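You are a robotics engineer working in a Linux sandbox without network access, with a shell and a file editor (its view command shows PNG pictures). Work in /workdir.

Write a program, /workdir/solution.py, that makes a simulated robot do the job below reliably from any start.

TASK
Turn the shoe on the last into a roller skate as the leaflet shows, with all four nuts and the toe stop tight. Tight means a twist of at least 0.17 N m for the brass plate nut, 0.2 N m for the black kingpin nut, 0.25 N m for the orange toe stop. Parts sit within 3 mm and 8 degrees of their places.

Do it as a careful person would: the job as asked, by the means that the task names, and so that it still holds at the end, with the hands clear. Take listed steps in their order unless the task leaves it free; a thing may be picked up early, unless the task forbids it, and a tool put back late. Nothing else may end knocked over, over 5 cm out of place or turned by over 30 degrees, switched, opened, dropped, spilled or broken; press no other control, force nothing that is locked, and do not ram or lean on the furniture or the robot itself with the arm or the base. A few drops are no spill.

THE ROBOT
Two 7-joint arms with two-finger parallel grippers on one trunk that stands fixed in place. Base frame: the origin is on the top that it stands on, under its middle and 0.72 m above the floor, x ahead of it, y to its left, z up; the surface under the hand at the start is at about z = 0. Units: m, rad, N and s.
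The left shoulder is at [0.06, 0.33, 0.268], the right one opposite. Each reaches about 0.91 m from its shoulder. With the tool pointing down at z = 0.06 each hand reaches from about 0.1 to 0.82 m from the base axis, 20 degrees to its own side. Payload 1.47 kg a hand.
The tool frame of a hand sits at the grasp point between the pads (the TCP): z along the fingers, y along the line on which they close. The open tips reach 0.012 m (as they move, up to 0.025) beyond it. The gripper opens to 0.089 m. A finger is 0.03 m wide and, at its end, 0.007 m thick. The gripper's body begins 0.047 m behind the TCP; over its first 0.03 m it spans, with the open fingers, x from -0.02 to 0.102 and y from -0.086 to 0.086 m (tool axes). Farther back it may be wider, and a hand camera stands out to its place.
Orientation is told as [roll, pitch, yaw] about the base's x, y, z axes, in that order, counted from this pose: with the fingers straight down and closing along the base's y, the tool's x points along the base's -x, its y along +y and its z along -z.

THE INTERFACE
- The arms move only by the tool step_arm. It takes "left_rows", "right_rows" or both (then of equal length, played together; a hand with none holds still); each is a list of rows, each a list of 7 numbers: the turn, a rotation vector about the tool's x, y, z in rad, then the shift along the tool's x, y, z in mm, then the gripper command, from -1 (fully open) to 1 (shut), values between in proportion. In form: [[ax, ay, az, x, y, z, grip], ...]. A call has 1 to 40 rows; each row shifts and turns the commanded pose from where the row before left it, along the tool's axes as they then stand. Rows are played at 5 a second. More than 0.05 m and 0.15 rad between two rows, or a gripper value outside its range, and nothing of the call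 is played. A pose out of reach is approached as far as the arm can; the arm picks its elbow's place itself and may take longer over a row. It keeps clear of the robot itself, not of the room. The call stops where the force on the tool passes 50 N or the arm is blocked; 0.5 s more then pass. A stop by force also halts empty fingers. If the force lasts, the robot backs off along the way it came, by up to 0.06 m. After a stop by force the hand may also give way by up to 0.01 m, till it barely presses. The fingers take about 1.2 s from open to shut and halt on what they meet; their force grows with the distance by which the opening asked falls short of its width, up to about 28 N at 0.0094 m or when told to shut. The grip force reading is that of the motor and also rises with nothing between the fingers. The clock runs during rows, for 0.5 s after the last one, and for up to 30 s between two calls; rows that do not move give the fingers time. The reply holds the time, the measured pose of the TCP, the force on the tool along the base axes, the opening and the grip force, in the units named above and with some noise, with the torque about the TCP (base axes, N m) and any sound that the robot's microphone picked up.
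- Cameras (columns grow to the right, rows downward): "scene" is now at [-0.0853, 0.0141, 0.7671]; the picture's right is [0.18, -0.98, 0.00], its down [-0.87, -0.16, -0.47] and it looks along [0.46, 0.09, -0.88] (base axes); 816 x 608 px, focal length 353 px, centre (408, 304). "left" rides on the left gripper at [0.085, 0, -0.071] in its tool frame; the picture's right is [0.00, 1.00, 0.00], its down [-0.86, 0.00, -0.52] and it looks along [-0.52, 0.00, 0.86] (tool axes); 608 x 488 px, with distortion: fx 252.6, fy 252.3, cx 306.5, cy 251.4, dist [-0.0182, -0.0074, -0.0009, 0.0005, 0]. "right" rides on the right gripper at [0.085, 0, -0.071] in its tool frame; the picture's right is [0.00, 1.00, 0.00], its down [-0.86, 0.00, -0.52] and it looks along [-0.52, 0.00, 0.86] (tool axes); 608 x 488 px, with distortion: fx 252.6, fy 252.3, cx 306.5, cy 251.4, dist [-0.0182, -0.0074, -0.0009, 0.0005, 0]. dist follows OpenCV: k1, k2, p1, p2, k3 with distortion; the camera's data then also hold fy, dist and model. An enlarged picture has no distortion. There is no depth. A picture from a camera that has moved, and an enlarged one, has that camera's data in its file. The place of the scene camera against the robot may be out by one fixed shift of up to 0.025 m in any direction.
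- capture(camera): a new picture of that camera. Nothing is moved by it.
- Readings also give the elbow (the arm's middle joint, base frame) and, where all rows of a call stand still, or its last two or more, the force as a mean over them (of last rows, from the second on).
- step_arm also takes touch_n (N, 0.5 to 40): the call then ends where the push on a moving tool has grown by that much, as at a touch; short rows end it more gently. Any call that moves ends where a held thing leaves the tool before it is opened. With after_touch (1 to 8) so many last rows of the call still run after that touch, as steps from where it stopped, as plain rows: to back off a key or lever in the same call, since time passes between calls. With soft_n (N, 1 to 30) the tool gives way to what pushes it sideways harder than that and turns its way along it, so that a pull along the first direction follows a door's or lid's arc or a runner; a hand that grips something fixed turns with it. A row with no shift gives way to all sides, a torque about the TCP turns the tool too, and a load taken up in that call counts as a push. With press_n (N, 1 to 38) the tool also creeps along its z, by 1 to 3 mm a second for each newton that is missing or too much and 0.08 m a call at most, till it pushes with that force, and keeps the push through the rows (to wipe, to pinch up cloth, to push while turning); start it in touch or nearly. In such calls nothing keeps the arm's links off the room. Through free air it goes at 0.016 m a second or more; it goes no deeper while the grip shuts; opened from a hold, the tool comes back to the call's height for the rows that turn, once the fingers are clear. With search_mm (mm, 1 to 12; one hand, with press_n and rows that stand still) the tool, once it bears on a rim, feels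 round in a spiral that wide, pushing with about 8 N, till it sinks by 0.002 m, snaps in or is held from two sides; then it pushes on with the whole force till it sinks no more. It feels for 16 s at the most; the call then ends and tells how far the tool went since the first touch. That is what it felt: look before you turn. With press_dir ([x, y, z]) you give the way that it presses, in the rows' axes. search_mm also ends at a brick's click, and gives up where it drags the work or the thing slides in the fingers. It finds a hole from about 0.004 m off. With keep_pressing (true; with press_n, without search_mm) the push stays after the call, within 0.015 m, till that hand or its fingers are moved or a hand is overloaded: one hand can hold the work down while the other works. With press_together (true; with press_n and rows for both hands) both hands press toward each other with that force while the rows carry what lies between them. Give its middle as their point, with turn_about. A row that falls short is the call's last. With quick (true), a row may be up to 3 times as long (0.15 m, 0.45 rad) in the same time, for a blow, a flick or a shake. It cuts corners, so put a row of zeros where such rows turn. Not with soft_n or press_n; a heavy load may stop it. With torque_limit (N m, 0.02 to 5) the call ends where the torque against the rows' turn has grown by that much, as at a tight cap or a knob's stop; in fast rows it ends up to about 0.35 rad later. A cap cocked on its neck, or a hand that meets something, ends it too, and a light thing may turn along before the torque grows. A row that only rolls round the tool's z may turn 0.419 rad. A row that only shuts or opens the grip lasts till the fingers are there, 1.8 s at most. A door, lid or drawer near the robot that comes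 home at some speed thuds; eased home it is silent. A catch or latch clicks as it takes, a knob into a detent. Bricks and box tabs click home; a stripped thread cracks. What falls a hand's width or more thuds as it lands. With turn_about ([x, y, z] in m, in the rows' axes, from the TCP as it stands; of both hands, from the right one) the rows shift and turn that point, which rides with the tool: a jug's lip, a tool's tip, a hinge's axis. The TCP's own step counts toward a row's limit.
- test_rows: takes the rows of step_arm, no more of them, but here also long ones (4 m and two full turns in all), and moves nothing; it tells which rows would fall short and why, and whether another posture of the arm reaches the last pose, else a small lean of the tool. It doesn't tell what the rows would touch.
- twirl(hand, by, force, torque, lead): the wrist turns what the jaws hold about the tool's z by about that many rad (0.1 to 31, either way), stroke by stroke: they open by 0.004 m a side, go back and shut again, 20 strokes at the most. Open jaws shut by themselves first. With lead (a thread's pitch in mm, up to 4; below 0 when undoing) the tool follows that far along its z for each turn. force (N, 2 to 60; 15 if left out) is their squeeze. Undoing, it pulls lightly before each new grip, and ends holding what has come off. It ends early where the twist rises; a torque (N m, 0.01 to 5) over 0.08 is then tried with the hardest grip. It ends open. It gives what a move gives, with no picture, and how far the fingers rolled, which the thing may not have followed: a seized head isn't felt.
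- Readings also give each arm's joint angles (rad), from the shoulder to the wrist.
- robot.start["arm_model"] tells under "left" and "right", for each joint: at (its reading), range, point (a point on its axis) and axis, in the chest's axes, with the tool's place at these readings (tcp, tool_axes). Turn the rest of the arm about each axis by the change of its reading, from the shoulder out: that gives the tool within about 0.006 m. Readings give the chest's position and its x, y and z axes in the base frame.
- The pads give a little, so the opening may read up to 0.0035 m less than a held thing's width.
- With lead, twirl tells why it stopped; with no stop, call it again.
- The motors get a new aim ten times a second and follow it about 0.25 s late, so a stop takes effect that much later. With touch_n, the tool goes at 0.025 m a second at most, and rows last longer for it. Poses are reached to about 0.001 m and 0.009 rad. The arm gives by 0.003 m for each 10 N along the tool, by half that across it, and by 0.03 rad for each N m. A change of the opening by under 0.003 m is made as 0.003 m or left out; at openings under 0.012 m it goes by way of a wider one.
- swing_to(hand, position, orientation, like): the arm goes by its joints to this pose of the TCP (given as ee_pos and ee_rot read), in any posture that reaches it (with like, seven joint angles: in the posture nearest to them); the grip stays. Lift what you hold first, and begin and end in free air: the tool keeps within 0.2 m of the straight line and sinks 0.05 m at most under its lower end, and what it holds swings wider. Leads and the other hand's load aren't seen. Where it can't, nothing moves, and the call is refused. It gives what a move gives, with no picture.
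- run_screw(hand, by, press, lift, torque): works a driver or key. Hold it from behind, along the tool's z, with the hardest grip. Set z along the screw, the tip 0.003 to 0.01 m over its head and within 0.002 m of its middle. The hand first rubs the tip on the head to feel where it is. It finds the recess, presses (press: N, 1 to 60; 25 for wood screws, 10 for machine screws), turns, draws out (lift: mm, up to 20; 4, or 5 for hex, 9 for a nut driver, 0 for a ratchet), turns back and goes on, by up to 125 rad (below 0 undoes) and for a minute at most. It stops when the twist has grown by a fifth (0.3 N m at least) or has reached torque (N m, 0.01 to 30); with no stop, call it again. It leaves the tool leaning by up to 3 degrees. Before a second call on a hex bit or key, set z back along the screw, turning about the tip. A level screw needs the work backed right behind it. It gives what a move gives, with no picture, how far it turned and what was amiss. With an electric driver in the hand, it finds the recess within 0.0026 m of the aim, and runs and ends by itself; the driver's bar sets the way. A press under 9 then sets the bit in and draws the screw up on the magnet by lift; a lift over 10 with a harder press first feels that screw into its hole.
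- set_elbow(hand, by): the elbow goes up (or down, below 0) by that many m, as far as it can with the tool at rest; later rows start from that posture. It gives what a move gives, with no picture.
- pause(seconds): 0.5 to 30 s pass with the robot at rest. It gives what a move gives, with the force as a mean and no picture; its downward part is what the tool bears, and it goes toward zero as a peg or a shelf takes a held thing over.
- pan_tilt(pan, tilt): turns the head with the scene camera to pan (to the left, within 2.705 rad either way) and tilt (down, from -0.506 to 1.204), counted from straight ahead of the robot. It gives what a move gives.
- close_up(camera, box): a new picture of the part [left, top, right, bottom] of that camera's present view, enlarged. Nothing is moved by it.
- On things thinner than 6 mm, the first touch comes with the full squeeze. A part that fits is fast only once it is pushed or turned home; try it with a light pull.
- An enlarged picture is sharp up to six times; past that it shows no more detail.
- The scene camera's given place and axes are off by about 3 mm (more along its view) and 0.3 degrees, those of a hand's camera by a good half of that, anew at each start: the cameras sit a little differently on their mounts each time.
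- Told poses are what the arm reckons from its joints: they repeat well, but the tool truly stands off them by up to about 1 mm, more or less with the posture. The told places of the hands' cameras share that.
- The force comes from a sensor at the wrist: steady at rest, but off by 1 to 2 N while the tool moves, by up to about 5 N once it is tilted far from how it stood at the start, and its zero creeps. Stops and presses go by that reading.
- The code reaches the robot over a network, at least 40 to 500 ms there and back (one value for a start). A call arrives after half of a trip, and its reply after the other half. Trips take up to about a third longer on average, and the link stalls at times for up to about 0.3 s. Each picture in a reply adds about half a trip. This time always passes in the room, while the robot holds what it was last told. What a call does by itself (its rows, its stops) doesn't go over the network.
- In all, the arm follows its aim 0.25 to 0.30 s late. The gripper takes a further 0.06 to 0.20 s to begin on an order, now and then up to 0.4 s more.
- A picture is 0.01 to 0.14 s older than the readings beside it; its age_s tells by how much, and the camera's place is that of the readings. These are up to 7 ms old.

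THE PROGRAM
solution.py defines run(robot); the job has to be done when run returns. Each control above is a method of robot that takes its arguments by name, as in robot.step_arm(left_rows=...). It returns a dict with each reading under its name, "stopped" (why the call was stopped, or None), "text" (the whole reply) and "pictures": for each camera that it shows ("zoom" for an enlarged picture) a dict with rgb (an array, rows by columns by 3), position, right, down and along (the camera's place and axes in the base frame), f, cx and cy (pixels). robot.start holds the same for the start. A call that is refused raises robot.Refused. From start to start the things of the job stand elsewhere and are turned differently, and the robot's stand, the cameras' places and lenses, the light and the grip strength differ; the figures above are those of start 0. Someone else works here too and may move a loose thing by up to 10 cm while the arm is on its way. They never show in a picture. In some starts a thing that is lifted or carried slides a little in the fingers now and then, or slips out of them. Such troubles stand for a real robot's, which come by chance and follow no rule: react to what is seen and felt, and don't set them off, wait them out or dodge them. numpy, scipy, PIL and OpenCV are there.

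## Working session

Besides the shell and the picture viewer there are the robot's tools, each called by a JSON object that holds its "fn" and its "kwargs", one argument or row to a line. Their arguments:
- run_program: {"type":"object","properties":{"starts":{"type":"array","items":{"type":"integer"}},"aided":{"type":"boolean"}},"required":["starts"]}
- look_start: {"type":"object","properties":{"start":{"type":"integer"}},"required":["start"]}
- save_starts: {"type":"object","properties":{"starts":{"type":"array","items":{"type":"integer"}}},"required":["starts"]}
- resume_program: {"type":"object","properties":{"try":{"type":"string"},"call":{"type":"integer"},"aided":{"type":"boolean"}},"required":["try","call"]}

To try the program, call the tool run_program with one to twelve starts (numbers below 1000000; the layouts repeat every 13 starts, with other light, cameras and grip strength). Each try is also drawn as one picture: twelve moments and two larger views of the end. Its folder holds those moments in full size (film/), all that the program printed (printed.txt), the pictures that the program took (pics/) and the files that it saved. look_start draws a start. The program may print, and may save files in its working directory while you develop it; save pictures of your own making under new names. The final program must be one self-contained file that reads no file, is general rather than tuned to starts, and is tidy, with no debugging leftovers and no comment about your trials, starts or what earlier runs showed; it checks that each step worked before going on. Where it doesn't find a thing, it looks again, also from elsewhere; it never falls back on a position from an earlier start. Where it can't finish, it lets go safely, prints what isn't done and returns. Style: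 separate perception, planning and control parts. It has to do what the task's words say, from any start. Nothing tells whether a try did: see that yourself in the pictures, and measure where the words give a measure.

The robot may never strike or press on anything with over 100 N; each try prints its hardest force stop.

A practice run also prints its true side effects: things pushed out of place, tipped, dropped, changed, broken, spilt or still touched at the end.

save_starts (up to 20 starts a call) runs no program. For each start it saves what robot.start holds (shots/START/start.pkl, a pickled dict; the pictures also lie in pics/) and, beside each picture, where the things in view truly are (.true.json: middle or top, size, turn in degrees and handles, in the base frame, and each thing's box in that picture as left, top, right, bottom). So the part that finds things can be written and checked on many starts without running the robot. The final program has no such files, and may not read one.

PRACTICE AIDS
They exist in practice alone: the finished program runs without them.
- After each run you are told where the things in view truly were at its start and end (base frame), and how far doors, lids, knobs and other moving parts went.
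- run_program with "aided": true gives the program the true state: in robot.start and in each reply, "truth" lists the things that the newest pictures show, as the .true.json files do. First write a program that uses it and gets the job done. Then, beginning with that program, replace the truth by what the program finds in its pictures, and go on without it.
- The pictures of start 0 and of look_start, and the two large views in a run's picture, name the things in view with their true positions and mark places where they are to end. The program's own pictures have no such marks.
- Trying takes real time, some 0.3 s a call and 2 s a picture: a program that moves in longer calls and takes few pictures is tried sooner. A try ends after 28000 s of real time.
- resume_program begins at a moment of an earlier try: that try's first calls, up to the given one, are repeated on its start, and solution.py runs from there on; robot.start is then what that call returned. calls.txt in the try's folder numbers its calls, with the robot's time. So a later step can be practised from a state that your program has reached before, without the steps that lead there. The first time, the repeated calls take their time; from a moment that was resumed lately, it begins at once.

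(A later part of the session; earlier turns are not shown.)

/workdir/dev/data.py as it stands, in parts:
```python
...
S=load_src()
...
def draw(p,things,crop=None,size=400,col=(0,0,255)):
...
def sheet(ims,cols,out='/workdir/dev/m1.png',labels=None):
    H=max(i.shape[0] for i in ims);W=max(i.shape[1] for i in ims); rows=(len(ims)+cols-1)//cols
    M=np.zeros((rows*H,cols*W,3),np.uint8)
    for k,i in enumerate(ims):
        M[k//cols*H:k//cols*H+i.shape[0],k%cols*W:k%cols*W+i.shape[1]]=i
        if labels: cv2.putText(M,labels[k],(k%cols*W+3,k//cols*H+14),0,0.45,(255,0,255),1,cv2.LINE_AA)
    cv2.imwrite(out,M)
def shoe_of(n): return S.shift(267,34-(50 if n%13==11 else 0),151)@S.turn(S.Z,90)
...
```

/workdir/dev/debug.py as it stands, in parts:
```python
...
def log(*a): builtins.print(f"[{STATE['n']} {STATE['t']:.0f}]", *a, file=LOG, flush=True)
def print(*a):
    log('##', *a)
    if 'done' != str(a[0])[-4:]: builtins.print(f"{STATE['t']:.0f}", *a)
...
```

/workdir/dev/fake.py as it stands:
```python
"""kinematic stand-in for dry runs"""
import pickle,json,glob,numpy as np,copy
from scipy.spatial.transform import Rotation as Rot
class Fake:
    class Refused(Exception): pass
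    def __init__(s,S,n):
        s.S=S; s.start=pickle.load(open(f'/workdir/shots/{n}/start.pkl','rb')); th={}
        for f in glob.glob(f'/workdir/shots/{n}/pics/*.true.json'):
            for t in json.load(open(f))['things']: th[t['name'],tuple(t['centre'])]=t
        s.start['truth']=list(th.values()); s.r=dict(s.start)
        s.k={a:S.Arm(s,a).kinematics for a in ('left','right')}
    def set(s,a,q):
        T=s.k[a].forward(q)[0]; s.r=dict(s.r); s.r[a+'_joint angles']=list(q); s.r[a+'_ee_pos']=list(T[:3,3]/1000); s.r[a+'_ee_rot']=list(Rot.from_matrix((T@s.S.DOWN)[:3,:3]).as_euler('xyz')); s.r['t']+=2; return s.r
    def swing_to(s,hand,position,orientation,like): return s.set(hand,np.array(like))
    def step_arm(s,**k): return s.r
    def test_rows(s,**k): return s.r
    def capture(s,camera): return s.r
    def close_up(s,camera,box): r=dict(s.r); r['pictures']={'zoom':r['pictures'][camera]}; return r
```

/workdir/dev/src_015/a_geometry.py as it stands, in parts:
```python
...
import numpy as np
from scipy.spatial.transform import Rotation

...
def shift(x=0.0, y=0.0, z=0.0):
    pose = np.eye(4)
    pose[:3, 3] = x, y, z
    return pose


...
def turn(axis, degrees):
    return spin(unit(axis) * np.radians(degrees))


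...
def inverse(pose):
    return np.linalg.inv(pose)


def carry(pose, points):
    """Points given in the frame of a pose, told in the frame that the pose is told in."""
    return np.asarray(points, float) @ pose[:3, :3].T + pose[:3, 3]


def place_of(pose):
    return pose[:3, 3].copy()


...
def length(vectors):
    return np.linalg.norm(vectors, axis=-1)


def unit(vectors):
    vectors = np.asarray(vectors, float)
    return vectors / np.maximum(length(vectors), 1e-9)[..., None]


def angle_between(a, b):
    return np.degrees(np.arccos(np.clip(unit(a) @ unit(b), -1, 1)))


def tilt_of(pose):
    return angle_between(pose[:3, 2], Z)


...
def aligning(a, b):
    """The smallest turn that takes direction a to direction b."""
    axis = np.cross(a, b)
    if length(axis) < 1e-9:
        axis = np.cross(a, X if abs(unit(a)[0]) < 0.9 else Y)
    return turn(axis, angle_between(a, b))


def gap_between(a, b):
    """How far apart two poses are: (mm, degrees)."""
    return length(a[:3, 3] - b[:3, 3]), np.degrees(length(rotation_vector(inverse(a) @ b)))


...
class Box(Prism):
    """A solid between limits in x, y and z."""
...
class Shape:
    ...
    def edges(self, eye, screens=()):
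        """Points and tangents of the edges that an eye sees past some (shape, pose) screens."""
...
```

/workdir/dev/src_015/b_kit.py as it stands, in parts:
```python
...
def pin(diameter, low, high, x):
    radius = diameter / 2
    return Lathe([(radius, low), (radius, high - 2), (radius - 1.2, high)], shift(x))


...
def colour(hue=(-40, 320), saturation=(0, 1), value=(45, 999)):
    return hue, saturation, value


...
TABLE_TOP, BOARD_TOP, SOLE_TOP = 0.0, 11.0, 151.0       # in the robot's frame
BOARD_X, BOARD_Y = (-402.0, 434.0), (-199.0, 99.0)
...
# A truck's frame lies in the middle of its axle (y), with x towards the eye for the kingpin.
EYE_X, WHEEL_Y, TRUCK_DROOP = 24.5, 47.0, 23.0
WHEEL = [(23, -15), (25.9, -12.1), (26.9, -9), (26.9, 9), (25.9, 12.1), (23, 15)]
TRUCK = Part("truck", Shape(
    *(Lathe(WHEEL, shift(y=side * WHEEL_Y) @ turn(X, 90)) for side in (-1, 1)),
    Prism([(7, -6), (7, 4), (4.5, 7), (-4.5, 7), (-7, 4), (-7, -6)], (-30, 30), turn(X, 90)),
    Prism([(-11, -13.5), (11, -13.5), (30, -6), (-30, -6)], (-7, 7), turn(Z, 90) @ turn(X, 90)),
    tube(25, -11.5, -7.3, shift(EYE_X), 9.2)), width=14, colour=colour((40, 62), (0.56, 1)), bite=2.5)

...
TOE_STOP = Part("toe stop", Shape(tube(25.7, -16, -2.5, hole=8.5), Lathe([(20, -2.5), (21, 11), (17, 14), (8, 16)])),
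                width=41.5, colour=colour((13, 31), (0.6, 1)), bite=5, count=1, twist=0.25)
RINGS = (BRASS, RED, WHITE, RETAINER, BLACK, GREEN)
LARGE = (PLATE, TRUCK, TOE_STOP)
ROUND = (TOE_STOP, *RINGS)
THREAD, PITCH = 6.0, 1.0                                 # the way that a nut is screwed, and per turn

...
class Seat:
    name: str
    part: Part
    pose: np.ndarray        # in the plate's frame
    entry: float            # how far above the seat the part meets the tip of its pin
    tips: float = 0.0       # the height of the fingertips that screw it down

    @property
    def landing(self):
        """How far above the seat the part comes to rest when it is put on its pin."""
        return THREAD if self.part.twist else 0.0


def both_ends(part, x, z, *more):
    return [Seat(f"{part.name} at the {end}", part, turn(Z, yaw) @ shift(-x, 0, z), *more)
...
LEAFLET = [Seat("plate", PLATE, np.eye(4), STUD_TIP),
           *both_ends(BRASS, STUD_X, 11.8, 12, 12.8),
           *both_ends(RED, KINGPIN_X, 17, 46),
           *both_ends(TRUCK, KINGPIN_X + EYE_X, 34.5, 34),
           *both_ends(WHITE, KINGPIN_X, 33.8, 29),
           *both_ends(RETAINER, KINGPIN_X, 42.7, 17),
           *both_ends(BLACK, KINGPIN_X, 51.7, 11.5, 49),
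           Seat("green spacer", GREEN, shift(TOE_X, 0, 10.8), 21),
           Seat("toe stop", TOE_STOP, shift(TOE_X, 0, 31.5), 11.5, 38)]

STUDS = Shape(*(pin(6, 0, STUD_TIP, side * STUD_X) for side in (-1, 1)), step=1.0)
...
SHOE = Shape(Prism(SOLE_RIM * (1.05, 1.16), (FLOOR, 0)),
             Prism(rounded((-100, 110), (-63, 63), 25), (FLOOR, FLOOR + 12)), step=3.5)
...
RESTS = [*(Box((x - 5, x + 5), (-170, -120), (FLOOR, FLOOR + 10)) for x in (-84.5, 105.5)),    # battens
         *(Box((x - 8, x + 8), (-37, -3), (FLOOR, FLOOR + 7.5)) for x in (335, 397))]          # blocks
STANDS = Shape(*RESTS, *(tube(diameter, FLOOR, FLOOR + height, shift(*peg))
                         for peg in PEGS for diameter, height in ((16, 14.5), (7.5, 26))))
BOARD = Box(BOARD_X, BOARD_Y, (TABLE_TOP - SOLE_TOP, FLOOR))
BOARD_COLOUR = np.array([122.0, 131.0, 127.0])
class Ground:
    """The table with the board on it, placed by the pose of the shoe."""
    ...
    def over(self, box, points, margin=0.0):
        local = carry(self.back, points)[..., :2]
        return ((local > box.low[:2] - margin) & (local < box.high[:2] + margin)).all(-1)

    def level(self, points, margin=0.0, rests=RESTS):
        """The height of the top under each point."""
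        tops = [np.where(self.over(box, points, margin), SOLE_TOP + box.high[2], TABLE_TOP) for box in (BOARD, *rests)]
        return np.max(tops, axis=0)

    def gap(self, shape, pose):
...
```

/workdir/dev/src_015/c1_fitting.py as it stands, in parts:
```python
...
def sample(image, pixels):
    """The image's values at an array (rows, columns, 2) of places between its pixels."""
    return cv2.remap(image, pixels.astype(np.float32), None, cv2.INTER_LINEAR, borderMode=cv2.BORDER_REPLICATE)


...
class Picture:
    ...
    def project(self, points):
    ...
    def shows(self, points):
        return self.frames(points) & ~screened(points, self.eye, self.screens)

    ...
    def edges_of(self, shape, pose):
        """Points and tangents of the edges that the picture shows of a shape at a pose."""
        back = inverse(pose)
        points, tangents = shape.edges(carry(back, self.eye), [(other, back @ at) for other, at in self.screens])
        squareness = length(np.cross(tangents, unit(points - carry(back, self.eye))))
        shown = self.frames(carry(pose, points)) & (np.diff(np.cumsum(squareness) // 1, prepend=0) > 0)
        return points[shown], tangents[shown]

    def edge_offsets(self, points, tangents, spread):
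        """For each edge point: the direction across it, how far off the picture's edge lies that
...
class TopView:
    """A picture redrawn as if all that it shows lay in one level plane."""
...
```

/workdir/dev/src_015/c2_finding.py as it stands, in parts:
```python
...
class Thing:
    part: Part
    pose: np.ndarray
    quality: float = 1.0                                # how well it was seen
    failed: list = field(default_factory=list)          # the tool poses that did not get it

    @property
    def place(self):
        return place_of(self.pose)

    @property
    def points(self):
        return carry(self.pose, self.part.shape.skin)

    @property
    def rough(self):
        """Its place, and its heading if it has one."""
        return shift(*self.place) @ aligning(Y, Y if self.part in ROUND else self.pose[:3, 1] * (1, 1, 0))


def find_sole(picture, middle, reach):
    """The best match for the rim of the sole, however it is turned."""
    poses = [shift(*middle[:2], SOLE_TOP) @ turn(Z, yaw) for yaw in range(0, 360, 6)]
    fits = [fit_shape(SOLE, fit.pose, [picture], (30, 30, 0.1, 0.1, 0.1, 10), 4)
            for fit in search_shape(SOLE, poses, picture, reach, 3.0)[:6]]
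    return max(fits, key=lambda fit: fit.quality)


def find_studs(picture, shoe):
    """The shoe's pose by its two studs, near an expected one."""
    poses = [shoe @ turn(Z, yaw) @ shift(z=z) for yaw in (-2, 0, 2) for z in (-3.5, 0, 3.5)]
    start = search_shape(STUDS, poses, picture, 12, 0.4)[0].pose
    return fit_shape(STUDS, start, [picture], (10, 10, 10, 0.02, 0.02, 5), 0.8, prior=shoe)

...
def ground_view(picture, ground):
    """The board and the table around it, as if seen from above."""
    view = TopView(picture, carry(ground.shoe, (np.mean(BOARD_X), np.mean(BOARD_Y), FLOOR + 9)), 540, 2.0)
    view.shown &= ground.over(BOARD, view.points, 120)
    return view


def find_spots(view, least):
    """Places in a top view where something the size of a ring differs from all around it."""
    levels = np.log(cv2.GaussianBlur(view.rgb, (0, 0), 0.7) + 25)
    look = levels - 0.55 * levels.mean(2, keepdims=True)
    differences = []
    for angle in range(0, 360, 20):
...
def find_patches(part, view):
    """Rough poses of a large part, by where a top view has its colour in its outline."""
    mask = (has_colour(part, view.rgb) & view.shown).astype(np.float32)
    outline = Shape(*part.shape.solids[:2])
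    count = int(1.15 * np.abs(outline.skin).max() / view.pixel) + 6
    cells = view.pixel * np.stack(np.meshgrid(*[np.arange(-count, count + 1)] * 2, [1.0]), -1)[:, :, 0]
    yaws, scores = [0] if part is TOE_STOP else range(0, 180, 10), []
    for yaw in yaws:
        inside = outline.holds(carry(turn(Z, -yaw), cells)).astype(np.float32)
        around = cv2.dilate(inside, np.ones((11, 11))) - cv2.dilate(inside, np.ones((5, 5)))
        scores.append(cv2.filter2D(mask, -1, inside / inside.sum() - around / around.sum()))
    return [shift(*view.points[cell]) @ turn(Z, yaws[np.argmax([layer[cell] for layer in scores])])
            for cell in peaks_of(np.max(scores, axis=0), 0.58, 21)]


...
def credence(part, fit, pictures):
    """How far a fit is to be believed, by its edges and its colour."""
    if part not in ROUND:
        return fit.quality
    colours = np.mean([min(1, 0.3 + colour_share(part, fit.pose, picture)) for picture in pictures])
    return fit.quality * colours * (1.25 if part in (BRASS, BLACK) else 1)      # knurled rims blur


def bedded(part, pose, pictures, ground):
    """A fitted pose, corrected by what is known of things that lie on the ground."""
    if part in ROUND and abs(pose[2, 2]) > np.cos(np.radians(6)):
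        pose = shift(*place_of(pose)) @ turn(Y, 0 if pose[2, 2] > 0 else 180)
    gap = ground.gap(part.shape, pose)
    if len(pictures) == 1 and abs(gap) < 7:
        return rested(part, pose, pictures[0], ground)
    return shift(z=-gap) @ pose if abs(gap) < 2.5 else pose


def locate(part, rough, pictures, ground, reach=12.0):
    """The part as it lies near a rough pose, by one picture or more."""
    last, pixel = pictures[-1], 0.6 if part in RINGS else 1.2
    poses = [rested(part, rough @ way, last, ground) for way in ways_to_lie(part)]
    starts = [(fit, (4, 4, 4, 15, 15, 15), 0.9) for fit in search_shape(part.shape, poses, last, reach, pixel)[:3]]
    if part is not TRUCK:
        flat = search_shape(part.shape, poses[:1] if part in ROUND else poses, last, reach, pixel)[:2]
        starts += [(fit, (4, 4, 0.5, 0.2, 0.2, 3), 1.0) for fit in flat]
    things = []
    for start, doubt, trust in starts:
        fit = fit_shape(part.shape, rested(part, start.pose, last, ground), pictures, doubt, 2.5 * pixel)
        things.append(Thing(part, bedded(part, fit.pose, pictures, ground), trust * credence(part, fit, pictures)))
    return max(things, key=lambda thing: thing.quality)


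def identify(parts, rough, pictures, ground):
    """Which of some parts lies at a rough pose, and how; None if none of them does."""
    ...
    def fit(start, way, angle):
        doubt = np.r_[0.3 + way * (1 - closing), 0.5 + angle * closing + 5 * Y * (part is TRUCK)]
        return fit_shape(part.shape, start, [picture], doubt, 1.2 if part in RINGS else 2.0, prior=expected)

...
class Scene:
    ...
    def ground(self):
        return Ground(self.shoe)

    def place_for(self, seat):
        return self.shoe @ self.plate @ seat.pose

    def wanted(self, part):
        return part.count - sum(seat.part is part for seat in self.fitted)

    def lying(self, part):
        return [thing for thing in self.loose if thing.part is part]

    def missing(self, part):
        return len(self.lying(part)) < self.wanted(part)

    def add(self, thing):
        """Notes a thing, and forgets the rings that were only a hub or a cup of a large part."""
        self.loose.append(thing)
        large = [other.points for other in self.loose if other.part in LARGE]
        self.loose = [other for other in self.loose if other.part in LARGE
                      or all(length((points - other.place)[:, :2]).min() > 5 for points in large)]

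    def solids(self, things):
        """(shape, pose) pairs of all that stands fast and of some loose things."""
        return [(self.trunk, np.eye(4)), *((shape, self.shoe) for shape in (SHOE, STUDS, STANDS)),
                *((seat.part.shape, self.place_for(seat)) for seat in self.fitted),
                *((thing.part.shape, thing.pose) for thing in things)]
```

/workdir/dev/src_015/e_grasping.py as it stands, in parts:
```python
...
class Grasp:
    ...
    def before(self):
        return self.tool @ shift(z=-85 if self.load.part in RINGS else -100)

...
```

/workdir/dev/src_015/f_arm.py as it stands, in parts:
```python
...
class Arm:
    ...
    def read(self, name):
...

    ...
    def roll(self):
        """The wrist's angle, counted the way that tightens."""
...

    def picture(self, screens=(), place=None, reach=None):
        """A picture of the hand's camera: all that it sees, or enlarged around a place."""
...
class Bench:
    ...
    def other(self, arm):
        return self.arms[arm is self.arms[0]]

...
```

```bash
cd /workdir; python3 - <<'E'
import re
def edit(f, *pairs):
    p='src/'+f; s=open(p).read()
    for a,b in pairs:
        assert s.count(a)==1,(f,s.count(a),a)
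        s=s.replace(a,b)
    open(p,'w').write(s)
open('dev/ed.py','w').write('''def edit(f, *pairs):
    p='/workdir/'+(f if '/' in f else 'src/'+f); s=open(p).read()
    for a,b in pairs:
        assert s.count(a)==1,(f,s.count(a),a)
        s=s.replace(a,b)
    open(p,'w').write(s)
''')
edit('a_geometry.py',
("from scipy.spatial.transform import Rotation","from scipy.linalg import eigvalsh\nfrom scipy.spatial.transform import Rotation"),
('''def gap_between(a, b):''','''def facing(pose, way):
    """The pose, or the same turned over, whichever has its z axis more along a way."""
    return pose if pose[:3, 2] @ way >= 0 else pose @ turn(X, 180)


def gap_between(a, b):'''))
edit('b_kit.py',
("EYE_X, WHEEL_Y, TRUCK_DROOP = 24.5, 47.0, 23.0","EYE_X, WHEEL_Y, WHEEL_WIDTH, TRUCK_DROOP = 24.5, 47.0, 29.0, 23.0"),
("colour((40, 62), (0.56, 1))","colour((40, 75), (0.42, 1))"),
("colour((13, 31), (0.6, 1))","colour((13, 32), (0.45, 1))"),
("THREAD, PITCH = 6.0, 1.0                                 # the way that a nut is screwed, and per turn","PITCH = 1.0                                              # of the threads"),
('''    tips: float = 0.0       # the height of the fingertips that screw it down

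    @property
    def landing(self):
        """How far above the seat the part comes to rest when it is put on its pin."""
        return THREAD if self.part.twist else 0.0
''','''    landing: float = 0.0    # how far above the seat a nut comes to rest on its thread
    tips: float = 0.0       # the height of the fingertips that screw it down
'''),
("11.8, 12, 12.8)","11.8, 12, 6, 12.8)"),
("KINGPIN_X, 17, 46)","KINGPIN_X, 17.4, 46)"),
("EYE_X, 34.5, 34)","EYE_X, 36, 33)"),
("KINGPIN_X, 33.8, 29)","KINGPIN_X, 34.1, 29)"),
("51.7, 11.5, 49)","51.7, 11.5, 8, 49)"),
("31.5), 11.5, 38)","31.5), 11.5, 6, 38)"),
('''BOARD = Box(BOARD_X''','''DECKS = [Box((-125, 153), (-42, 42), (-1, 0)), Box((-102, 147), (-20, 20), (0, 6))]      # sole, plate
BOARD = Box(BOARD_X'''),
('''    def level(self, points, margin=0.0, rests=RESTS):
        """The height of the top under each point."""
        tops = [np.where(self.over(box, points, margin), SOLE_TOP + box.high[2], TABLE_TOP) for box in (BOARD, *rests)]
        return np.max(tops, axis=0)
''','''    def level(self, points, margin=0.0, rests=(*RESTS, *DECKS)):
        """The height of the top under each point."""
        levels = np.full(points.shape[:-1], TABLE_TOP)
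        for box in (BOARD, *rests):
            top = SOLE_TOP + box.high[2]
            levels[self.over(box, points, margin) & (points[..., 2] > top - 50)] = top
        return levels

    def outward(self, place):
        """The level direction from the board to a place at or beyond its rim."""
        local = carry(self.back, place)
        return self.shoe[:3, :3] @ unit((local - np.clip(local, BOARD.low + 15, BOARD.high - 15)) * (1, 1, 0))
'''))
edit('c2_finding.py',
('''    failed: list = field(default_factory=list)          # the tool poses that did not get it
''','''    failed: list = field(default_factory=list)          # the tool poses that did not get it
    setbacks: int = 0                                   # how often it could not be taken
'''),
('''        return shift(*self.place) @ aligning(Y, Y if self.part in ROUND else self.pose[:3, 1] * (1, 1, 0))
''','''        return shift(*self.place) @ aligning(Y, Y if self.part in ROUND else self.pose[:3, 1] * (1, 1, 0))

    @property
    def width(self):
        """How far apart it keeps the jaws, if it is a load in the tool's frame."""
        return WHEEL_WIDTH if self.part is TRUCK and abs(self.pose[1, 1]) > 0.7 else self.part.width

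    def overlaps(self, other):
        return any(length((a.points - b.place)[:, :2]).min() < 5 for a, b in ((self, other), (other, self)))

    def correct(self, seen):
        """Takes over a new sighting; which end of a ring is its top is known better from before."""
        top = self.pose[:3, 2]
        remembered = self.part in RINGS and abs(seen.pose[:3, 2] @ top) > 0.6
        self.pose, self.quality = facing(seen.pose, top) if remembered else seen.pose, seen.quality
'''),
('''    view.shown &= ground.over(BOARD, view.points, 120)
    return view
''','''    view.shown &= ground.over(BOARD, view.points, 120)
    return view


def sole_view(picture, ground):
    view = TopView(picture, carry(ground.shoe, 9 * Z), 190, 2.0)
    view.shown &= ground.over(DECKS[0], view.points, 5)
    return view
'''),
("np.max(scores, axis=0), 0.58, 21)","np.max(scores, axis=0), 0.45, 21)"),
('''def bedded(part''','''def distinctness(shape, pose, picture):
    """From 0 to 1: how far a shape shows whole, with edges every way, and stands out all round."""
    points, tangents = picture.edges_of(shape, pose)
    if len(points) < 5:
        return 0.0
    points, tangents = carry(pose, points), tangents @ pose[:3, :3].T
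    sure = picture.edge_offsets(points, tangents, 0.35)[2] + 1e-6
    ways = unit(picture.project(points + tangents) - picture.project(points))
    evenness = eigvalsh((ways * sure[:, None]).T @ ways, ways.T @ ways + 1e-6 * np.eye(2))[0] / sure.mean()
    wholeness = picture.shows(carry(pose, shape.edges(carry(inverse(pose), picture.eye))[0])).mean()

    hull = cv2.convexHull(np.float32(picture.project(carry(pose, shape.skin))))[:, 0]
    round_trip = np.cumsum(length(hull - np.roll(hull, 1, 0)))
    stations = np.linspace(0, round_trip[-1], 36, endpoint=False)
    rim = np.stack([np.interp(stations, round_trip, values, period=round_trip[-1]) for values in hull.T], -1)
    outward = unit(rim - rim.mean(0)) * picture.focal[0] / length(place_of(pose) - picture.eye)
    inner, outer = np.log(sample(picture.rgb, np.stack([rim - 1.3 * outward, rim + 2 * outward])) + 25)
    contrast = np.mean(np.minimum(length(inner - outer) / 0.25, 1) ** 2)
    return evenness * wholeness * (0.15 + 0.85 * contrast)


def bedded(part'''),
('''    """A fitted pose, corrected by what is known of things that lie on the ground."""
    if part in ROUND and''','''    """A fitted pose, corrected by what is known of things that lie on the ground.

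    A ring looks alike from both ends.  Its top is taken to face up or, if it lies on its side,
    away from the board that it has toppled off.
    """
    if part in RINGS:
        pose = facing(pose, Z + ground.outward(place_of(pose)))
    if part in ROUND and'''),
("if abs(gap) < 2.5 else pose","if -5 < gap < 2.5 else pose"),
('''        things.append(Thing(part, bedded(part, fit.pose, pictures, ground), trust * credence(part, fit, pictures)))
''','''        if part in RINGS:
            trust *= 1.2 * max(distinctness(part.shape, fit.pose, picture) for picture in pictures)
        things.append(Thing(part, bedded(part, fit.pose, pictures, ground), trust * credence(part, fit, pictures)))
'''),
('''        return len(self.lying(part)) < self.wanted(part)

    def add(self, thing):
        """Notes a thing, and forgets the rings that were only a hub or a cup of a large part."""
        self.loose.append(thing)
        large = [other.points for other in self.loose if other.part in LARGE]
        self.loose = [other for other in self.loose if other.part in LARGE
                      or all(length((points - other.place)[:, :2]).min() > 5 for points in large)]
''','''        return sum(thing.setbacks < 2 for thing in self.lying(part)) < self.wanted(part)

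    def add(self, thing):
        """Notes a thing.  Of two that would lie in one another, the larger or better seen one stays."""
        def rank(thing):
            return thing.part.size * (thing.part in LARGE), thing.quality

        rivals = [other for other in self.loose if thing.overlaps(other)]
        if all(rank(thing) > rank(rival) for rival in rivals):
            self.loose = [other for other in self.loose if other not in rivals] + [thing]
'''),
('''        return [(self.trunk, np.eye(4)), *((shape, self.shoe) for shape in (SHOE, STUDS, STANDS)),
''','''        return [(self.trunk, np.eye(4)), (STANDS, self.shoe), (SHOE, self.skate), (STUDS, self.skate),
'''),
('''    def place_for(self, seat):
        return self.shoe @ self.plate @ seat.pose
''','''    @property
    def skate(self):
        return self.shoe @ self.plate

    def place_for(self, seat):
        return self.skate @ seat.pose
'''))
E
cat dev/t_id.py | head -30; cat dev/t_find2.py | head -40; python3 - <<'E'
import pickle
D=pickle.load(open('/workdir/dev/cred.pkl','rb')); print(len(D), {k:(v if k!='rec' else {a:b for a,b in v.items() if a!='ids'}) for k,v in D[0].items()})
E
```

```text
from data import *
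np.set_printoptions(precision=1,suppress=True,linewidth=170)
rng=np.random.default_rng(0); ims=[];lab=[]; Q={}; tt=[]
for n in STARTS[int(sys.argv[1])::2]:
    g=S.Ground(shoe_of(n))
    for t,w,zs in groups(n):
        P=getattr(S,NAMES[t['name']]); c=np.array(t['centre'])*1000
        if P in (S.PLATE,S.TRUCK): continue
        for k,es in enumerate([[e] for e in zs]+[zs]*(len(zs)>1)):
            ps=[pic(e) for e in es]; p=ps[-1]; spot=p.onto_level(c,20)+(*rng.normal(0,2,2),0); t0=time.time()
            res=S.identify(spot,ps,g) if P in S.RINGS else {P:S.locate(P,S.shift(*spot),ps,g,16)}
            res=sorted([(f.quality,R,f) for R,f in res.items()],key=lambda r:-r[0])
            tt.append(time.time()-t0)
            if not res: print(n,P.name,c,'nothing'); continue
            s,R,f=res[0]; tilt=S.tilt_of(f.pose); tilt=min(tilt,180-tilt) if P in S.RINGS else tilt
            cen=f.pose[:3,3]
            Q.setdefault(P.name,[]).append(s); tr=min(t['tilt'],180-t['tilt']) if P in S.RINGS else t['tilt']
            if R is not P or abs(tilt-tr)>5 or S.length(cen-c)>3 or (len(res)>1 and res[1][0]>s-0.1):
                print(n,k,P.name,c,t['tilt'],'->',*[f'{r[1].name} {r[0]:.2f}' for r in res],cen-c,round(tilt))
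                ims.append(draw(p,[(R.shape,f.pose)],1.5,240)); lab.append(f'{n} {k} {R.name} {tilt:.0f}/{t["tilt"]}')
for k,v in Q.items(): print(k,(100*np.sort(v)[:5]).round(),np.median(v).round(2))
print('time',np.mean(tt),np.max(tt)); sheet(ims,8,f'm{1+int(sys.argv[1])}.png',labels=lab)
from data import *
np.set_printoptions(precision=2,suppress=True,linewidth=170)
ims=[];lab=[];true={};false=[]
for n in STARTS[::2]:
    E=entries(n); T=shoe_of(n); g=S.Ground(T)
    for k,e in enumerate([e for e in E if e['tag']=='survey']):
        p=pic(e); v=S.TopView(p,S.carry(T,(16,-50,S.FLOOR+9)),530,2.0)
        v.shown&=g.over(S.BOARD,v.points,110)&(S.length((v.points-p.eye)[...,:2])<330)
        sc=S.spot_scores(v); cells=S.peaks_of(sc,0.04,11)
        sp=np.array([v.points[c] for c in cells]).reshape(-1,3); val=np.array([sc[c] for c in cells]); ok=p.shows(sp); sp,val=sp[ok],val[ok]
        used=np.zeros(len(sp),bool)
        for t in e['truth']:
            if t['name'] not in NAMES: continue
            P=getattr(S,NAMES[t['name']]); c=np.array(t['centre'])*1000; c2=p.onto_level(c,20)
            if P in S.RINGS:
                d=S.length(sp-c2); used|=d<12
                if p.shows(c[None]+(0,0,6))[0] and p.frames(c,15) and S.length((c-p.eye)[:2])<310: true.setdefault(P.name,[]).append(val[d<9].max(initial=0))
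            else:
                loc=S.carry(S.inverse(S.shift(*c2)@S.turn(S.Z,t['yaw'])),sp); used|=(np.abs(loc[:,:2])<np.array(t['size'][:2])*500+12).all(1)
        for px in S.PEGS: used|=S.length(sp-S.carry(T,(*px,S.FLOOR+9)))<12
        false+=list(val[~used])
        im=np.clip(v.rgb[...,::-1],0,255).astype(np.uint8).copy()
        for s,x in zip(sp[~used],val[~used]): cv2.circle(im,tuple(map(int,v.cells(s))),10,(0,0,255) if x>0.08 else (255,0,0))
        if n in (13,17) and k in (0,1,3,4,5,6): ims.append(im[:,130:400].transpose(1,0,2)[::-1,::-1].copy()); lab.append(f'{n} {k}')
for k,v in true.items(): print(k,len(v),np.sort(v)[:12],np.median(v))
print(len(false),[(th,(np.array(false)>th).sum()/48) for th in (.04,.05,.06,.08,.1,.12,.15)])
sheet(ims,3,labels=lab)
433 {'rec': {'call': 27, 't': 44, 'side': 'left', 'tool': array([[ 1.73648178e-01,  9.84807753e-01,  0.00000000e+00,
         3.29100000e+02],
       [ 9.84807753e-01, -1.73648178e-01,  0.00000000e+00,
         2.71800000e+02],
       [ 0.00000000e+00,  0.00000000e+00, -1.00000000e+00,
         2.79300000e+02],
       [ 0.00000000e+00,  0.00000000e+00,  0.00000000e+00,
         1.00000000e+00]]), 'w': 36.0, 'cam': array([-0.5, -0.6,  0.2]), 'wide': False, 'run': '015_start26', 'n': 26, 'done': 0, 'file': '/workdir/runs/015_start26/pics/034_zoom.png', 'tint': array([1.03154209, 0.99407161, 1.06680667])}, 'part': 'brass nut', 'pose': array([[  1.        ,   0.        ,   0.        , 219.19306692],
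       [  0.        ,   1.        ,   0.        , 364.09471777],
       [  0.        ,   0.        ,   1.        ,  17.        ],
       [  0.        ,   0.        ,   0.        ,   1.        ]]), 'q': np.float64(0.8604114235439024), 'real': np.True_, 'rough': array([220.3, 363.8,  20. ]), 'q0': 0.86}
```

```bash
cd /workdir/dev; python3 -c "
from ed import edit
edit('c2_finding.py',('Z + ground.outward(','Z + 0.5 * ground.outward('))"
cat > t_id2.py <<'E'
from runs import *
D=pickle.load(open('cred.pkl','rb')); PART={p.name:p for p in (*S.RINGS,*S.LARGE)}
out=[]
for d in D[int(sys.argv[1])::2]:
    part=PART[d['part']]
    if part not in S.RINGS: continue
    p=picture(d['rec']); g=S.Ground(shoe_of(d['rec']['n']))
    th=S.identify(S.RINGS,S.shift(*d['rough']),[p],g)
    out.append((d,th))
    if d['real'] and (th is None or th.part is not part or th.quality<0.46 or S.length(th.place-d['pose'][:3,3])>1.5 or min(S.angle_between(th.pose[:3,2],s*d['pose'][:3,2]) for s in (1,-1))>6) or not d['real'] and th is not None:
        print('real' if d['real'] else 'PHAN',d['rec']['n'],d['rec']['call'],d['part'],d['pose'][:3,3],round(S.tilt_of(d['pose'])),f"{d['q']:.2f} ->", th and f"{th.part.name} {th.place} {S.tilt_of(th.pose):.0f} ax {th.pose[:3,2]} {th.quality:.2f}",flush=True)
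print(sum(d['real'] for d,t in out),sum(not d['real'] for d,t in out))
E
(python3 t_id2.py 0 > /tmp/a0 & python3 t_id2.py 1 > /tmp/a1; wait); cat /tmp/a0 /tmp/a1 | sort | cut -c1-170
```

```text
104 112
104 113
PHAN 26 62 white cushion [ 435.2 -334.6   21.7] 30 0.45 -> white cushion [ 435.2 -334.6   21.7] 30 ax [-0.2  0.5  0.9] 0.41
PHAN 27 264 black nut [ 192.5 -177.5   23.7] 94 0.44 -> black nut [ 183.1 -178.5   23.7] 86 ax [ 0.1 -1.   0.1] 0.37
PHAN 27 265 retainer [ 187.1 -201.8   17.9] 21 0.65 -> retainer [ 187.1 -201.8   17.9] 21 ax [-0.3 -0.1  0.9] 0.67
PHAN 27 276 retainer [ 187.1 -202.9   15.1] 7 0.67 -> retainer [ 187.1 -202.9   15.1] 7 ax [-0.1  0.   1. ] 0.62
PHAN 27 289 black nut [ 290.5 -347.1   23.6] 93 0.46 -> retainer [ 284.4 -349.6   23.9] 85 ax [ 0.4 -0.9  0.1] 0.44
PHAN 27 29 black nut [415.9 111.8  23.4] 88 0.37 -> black nut [415.9 111.8  23.4] 88 ax [1.  0.3 0. ] 0.39
PHAN 27 290 black nut [ 284.4 -332.9   23.6] 93 0.52 -> black nut [ 284.4 -332.9   23.6] 87 ax [-0.9 -0.4  0. ] 0.41
PHAN 27 314 black nut [ 192.2 -218.2   24. ] 97 0.62 -> black nut [ 192.2 -218.2   24. ] 83 ax [-1.  -0.2  0.1] 0.59
PHAN 27 45 retainer [ 251.4 -351.4   13.5] 0 0.69 -> retainer [ 251.4 -351.4   13.5] 0 ax [0. 0. 1.] 0.62
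PHAN 27 46 black nut [ 205.9 -174.9   23.5] 92 0.56 -> black nut [ 205.9 -174.9   23.5] 88 ax [ 0.2 -1.   0. ] 0.49
PHAN 28 30 black nut [416.3 112.1  23.4] 88 0.36 -> black nut [416.3 112.1  23.4] 88 ax [1.  0.3 0. ] 0.38
PHAN 28 50 brass nut [358.  484.   10.7] 94 0.51 -> brass nut [358.  484.   10.7] 94 ax [ 0.1  1.  -0.1] 0.56
PHAN 29 268 retainer [ 299.3 -267.8   18.6] 25 0.64 -> retainer [ 299.3 -267.8   18.6] 25 ax [-0.4 -0.1  0.9] 0.64
PHAN 29 275 retainer [ 301.4 -266.     7.6] 7 0.68 -> retainer [ 301.5 -266.1   11.1] 26 ax [-0.4 -0.1  0.9] 0.68
PHAN 29 276 retainer [ 235.5 -316.6    7. ] 12 0.58 -> retainer [ 235.5 -316.6    7. ] 12 ax [0.1 0.2 1. ] 0.49
PHAN 29 302 black nut [ 234.8 -298.5   23.9] 84 0.54 -> black nut [ 234.8 -298.5   23.9] 84 ax [ 1.  -0.1  0.1] 0.44
PHAN 29 31 black nut [415.3 113.5  23.5] 88 0.38 -> black nut [415.3 113.5  23.5] 88 ax [1.  0.3 0. ] 0.40
PHAN 29 45 retainer [ 233.  -319.     9.9] 22 0.61 -> retainer [ 233.  -319.     9.9] 22 ax [ 0.4 -0.1  0.9] 0.52
PHAN 29 492 black nut [501.1 129.3  12.3] 91 0.44 -> black nut [501.1 129.3  12.3] 91 ax [ 1.  -0.2 -0. ] 0.40
PHAN 29 97 black nut [290.  425.7  24.8] 0 0.48 -> black nut [290.  425.7  24.8] 0 ax [0. 0. 1.] 0.37
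PHAN 30 215 white cushion [ 334.3 -381.4   11.1] 92 0.46 -> retainer [ 339.4 -389.2   10. ] 39 ax [ 0.1 -0.6  0.8] 0.37
PHAN 30 71 retainer [ 215.4 -190.    19. ] 27 0.55 -> retainer [ 215.4 -190.    19. ] 27 ax [ 0.4 -0.3  0.9] 0.57
PHAN 30 78 retainer [ 212.1 -195.2   10.2] 22 0.64 -> retainer [ 212.1 -195.2   10.2] 22 ax [ 0.3 -0.3  0.9] 0.60
PHAN 30 91 white cushion [ 215.7 -190.6   21.8] 31 0.47 -> retainer [ 216.2 -185.    10.1] 22 ax [ 0.3 -0.2  0.9] 0.59
PHAN 31 289 retainer [ 249.2 -162.1   13.5] 0 0.64 -> retainer [ 249.2 -162.1   13.5] 0 ax [0. 0. 1.] 0.59
PHAN 31 30 black nut [416.  112.6  23.4] 88 0.37 -> black nut [416.  112.6  23.4] 88 ax [1.  0.2 0. ] 0.39
PHAN 31 317 black nut [ 371.5 -374.8   12.5] 87 0.45 -> black nut [ 371.5 -374.8   12.5] 93 ax [-0. -1. -0.] 0.42
PHAN 31 318 retainer [ 355.7 -412.9    7.5] 24 0.54 -> retainer [ 355.7 -412.9    7.5] 24 ax [-0.1 -0.4  0.9] 0.53
PHAN 31 42 green spacer [ 377.3 -156.2    9.9] 11 0.74 -> green spacer [ 377.3 -156.2    9.9] 11 ax [0.1 0.1 1. ] 0.86
PHAN 32 63 black nut [ 248.2 -186.8   23.5] 87 0.60 -> black nut [ 254.3 -190.4   24.1] 81 ax [-0.  -1.   0.2] 0.47
PHAN 33 115 black nut [ 180.9 -302.    24.1] 44 0.47 -> black nut [ 180.9 -302.    24.1] 44 ax [-0.1 -0.7  0.7] 0.45
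PHAN 33 164 black nut [292.3 364.9  24.8] 0 0.54 -> black nut [292.3 364.9  24.8] 0 ax [0. 0. 1.] 0.49
PHAN 33 29 black nut [416.  112.2  23.5] 88 0.39 -> black nut [416.  112.2  23.5] 88 ax [1.  0.2 0. ] 0.40
PHAN 33 448 retainer [ 396.9 -373.3   12.8] 88 0.66 -> retainer [ 396.9 -373.3   12.8] 92 ax [ 0.3 -0.9 -0. ] 0.50
PHAN 33 45 retainer [ 228.  -321.9   16.6] 15 0.75 -> retainer [ 228.  -321.9   16.6] 15 ax [0.  0.3 1. ] 0.74
PHAN 33 67 black nut [ 412.1 -353.5   24.5] 50 0.38 -> black nut [ 412.1 -353.5   24.5] 50 ax [ 0.  -0.8  0.6] 0.39
PHAN 33 76 brass nut [ 174.3 -323.8   21.4] 88 0.61 -> brass nut [ 194.4 -325.    21.4] 89 ax [ 1. -0.  0.] 0.39
PHAN 33 96 retainer [ 422.  -370.9   17.8] 97 0.63 -> retainer [ 422.  -370.9   17.8] 83 ax [ 0.3 -0.9  0.1] 0.51
PHAN 33 97 brass nut [ 439.  -339.1   21.4] 91 0.67 -> brass nut [ 433.1 -345.6   21.7] 85 ax [0.9 0.3 0.1] 0.39
PHAN 34 32 black nut [414.6 112.4  23.4] 88 0.36 -> black nut [414.6 112.4  23.4] 88 ax [1.  0.2 0. ] 0.37
PHAN 34 43 white cushion [ 330.4 -127.    18.5] 8 0.48 -> retainer [ 329.8 -127.8   18.8] 26 ax [ 0.4 -0.2  0.9] 0.46
PHAN 34 55 white cushion [ 364.7 -314.1   19.5] 14 0.45 -> retainer [ 366.1 -315.    18.7] 25 ax [-0.4  0.2  0.9] 0.53
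PHAN 34 56 retainer [ 338.1 -160.1   23.8] 87 0.42 -> black nut [ 338.6 -159.2   23.3] 89 ax [0.2 1.  0. ] 0.49
PHAN 34 63 black nut [ 365.1 -313.7   22.7] 31 0.58 -> black nut [ 365.1 -313.7   22.7] 31 ax [-0.4  0.4  0.9] 0.62
PHAN 34 68 retainer [ 329.5 -134.     5.9] 16 0.67 -> retainer [ 329.5 -134.     5.9] 16 ax [0.1 0.3 1. ] 0.68
PHAN 34 73 retainer [ 328.2 -133.5    7.4] 20 0.68 -> retainer [ 328.2 -133.5    7.4] 20 ax [0.2 0.3 0.9] 0.67
PHAN 34 83 white cushion [ 364.2 -313.7   22.3] 37 0.56 -> retainer [ 366.5 -314.3   18.3] 23 ax [-0.3  0.2  0.9] 0.60
PHAN 35 271 black nut [ 313.8 -357.5   23.4] 89 0.55 -> black nut [ 313.8 -357.5   23.4] 91 ax [ 0. -1. -0.] 0.41
PHAN 35 31 black nut [414.8 111.4  23.4] 88 0.38 -> black nut [414.8 111.4  23.4] 88 ax [1.  0.3 0. ] 0.40
PHAN 35 47 retainer [ 215.4 -198.    19.7] 31 0.48 -> retainer [ 215.4 -198.    19.7] 31 ax [0.2 0.5 0.9] 0.53
PHAN 35 63 retainer [ 216.5 -198.3   18.9] 26 0.57 -> retainer [ 216.5 -198.3   18.9] 26 ax [0.2 0.4 0.9] 0.64
PHAN 37 47 retainer [ 276.7 -274.4    8.9] 21 0.60 -> retainer [ 276.7 -274.4    8.9] 21 ax [-0.1  0.3  0.9] 0.46
PHAN 37 51 retainer [ 212.2 -176.    10.5] 22 0.62 -> retainer [ 212.2 -176.    10.5] 22 ax [-0.1  0.4  0.9] 0.58
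PHAN 37 57 retainer [ 218.4 -175.    16.8] 15 0.55 -> retainer [ 218.4 -175.    16.8] 15 ax [-0.1  0.3  1. ] 0.53
PHAN 37 679 retainer [ 211.8 -173.6   15. ] 7 0.66 -> retainer [ 211.8 -173.6   15. ] 7 ax [ 0.  -0.1  1. ] 0.58
PHAN 38 265 white cushion [ 230.4 -195.4   18.3] 7 0.50 -> white cushion [ 230.4 -195.4   18.3] 7 ax [-0.1  0.   1. ] 0.50
PHAN 38 45 black nut [ 233.9 -194.1   21. ] 19 0.51 -> retainer [ 231.1 -196.8   19.9] 32 ax [0.2 0.5 0.8] 0.51
PHAN 38 61 retainer [ 225.2 -196.7    7.9] 21 0.64 -> retainer [ 225.2 -196.7    7.9] 21 ax [0.2 0.3 0.9] 0.64
PHAN 38 62 black nut [ 390.  -385.4   12.3] 89 0.49 -> black nut [ 390.  -385.4   12.3] 89 ax [1. 0. 0.] 0.47
real 29 222 red cushion [230.8 383.3  19.9] 15 0.67 -> red cushion [230.2 383.8  17. ] 0 ax [0. 0. 1.] 0.80
real 37 774 white cushion [275.5 437.6  10.8] 90 0.49 -> white cushion [275.5 437.6  10.8] 90 ax [-0.  1. -0.] 0.44
real 37 843 retainer [288.1 381.1  21. ] 0 0.70 -> white cushion [288.2 382.4  25.4] 8 ax [0.  0.1 1. ] 0.74
```

```bash
cd /workdir/dev; python3 - <<'E'
from runs import *
D=pickle.load(open('cred.pkl','rb'))
ims=[];lab=[]
for d in D:
    if (d['rec']['n'],d['rec']['call']) in ((37,843),(33,164),(29,97),(29,492),(28,50),(31,42)):
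        p=picture(d['rec']); g=S.Ground(shoe_of(d['rec']['n'])); print(d['rec']['n'],d['rec']['call'],d['rec']['ids'][0][:150])
        for part in (S.RETAINER,S.WHITE,S.BLACK):
            th=S.locate(part,S.shift(*d['rough']),[p],g,9)
            ims.append(draw(p,[(part.shape,th.pose)],1.7,200)); lab.append(f"{d['rec']['n']} {part.name[:5]} {th.quality:.2f} {S.distinctness(part.shape,th.pose,p):.2f}")
sheet(ims,6,labels=lab)
E
```

```text
28 50 identify 6 at [361.2 484.4  20. ] x1 -> brass nut [358.  483.9  10.7] tilt 94 hd -72 q 0.52 ERR [-6.  -0.1  0.7] true tilt 90 yaw 179.0 cpu 0.5
29 97 identify 6 at [298.4 424.8  20. ] x1 -> black nut [289.9 425.7  24.8] tilt 0 hd 0 q 0.48 ERR [-112.1   53.7    7.8] true tilt 0 yaw -161.0 cpu 0.8
29 492 identify 2 at [500.4 128.8  20. ] x1 -> black nut [501.1 129.3  12.3] tilt 91 hd 122 q 0.43 ERR [153.1  80.3  -9.7] true tilt 90 yaw 50.0 cpu 0.3
31 42 identify 6 at [ 379.8 -154.3   20. ] x1 -> green spacer [ 377.3 -156.1   10. ] tilt 11 hd -1 q 0.74 ERR [-0.7 -2.1 -6. ] true tilt 0 yaw 128.0 cpu 0.3
33 164 identify 6 at [300.5 362.5  20. ] x1 -> black nut [292.3 364.9  24.8] tilt 0 hd 0 q 0.54 ERR [-22.7  98.9   7.8] true tilt 0 yaw -126.0 cpu 0.7
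37 843 identify 3 at [288.2 380.8  21. ] x1 -> retainer [288.1 381.1  21. ] tilt 0 hd 0 q 0.71 ERR [1.1 0.1 0. ] true tilt 0 yaw 90.0 cpu 0.4
```

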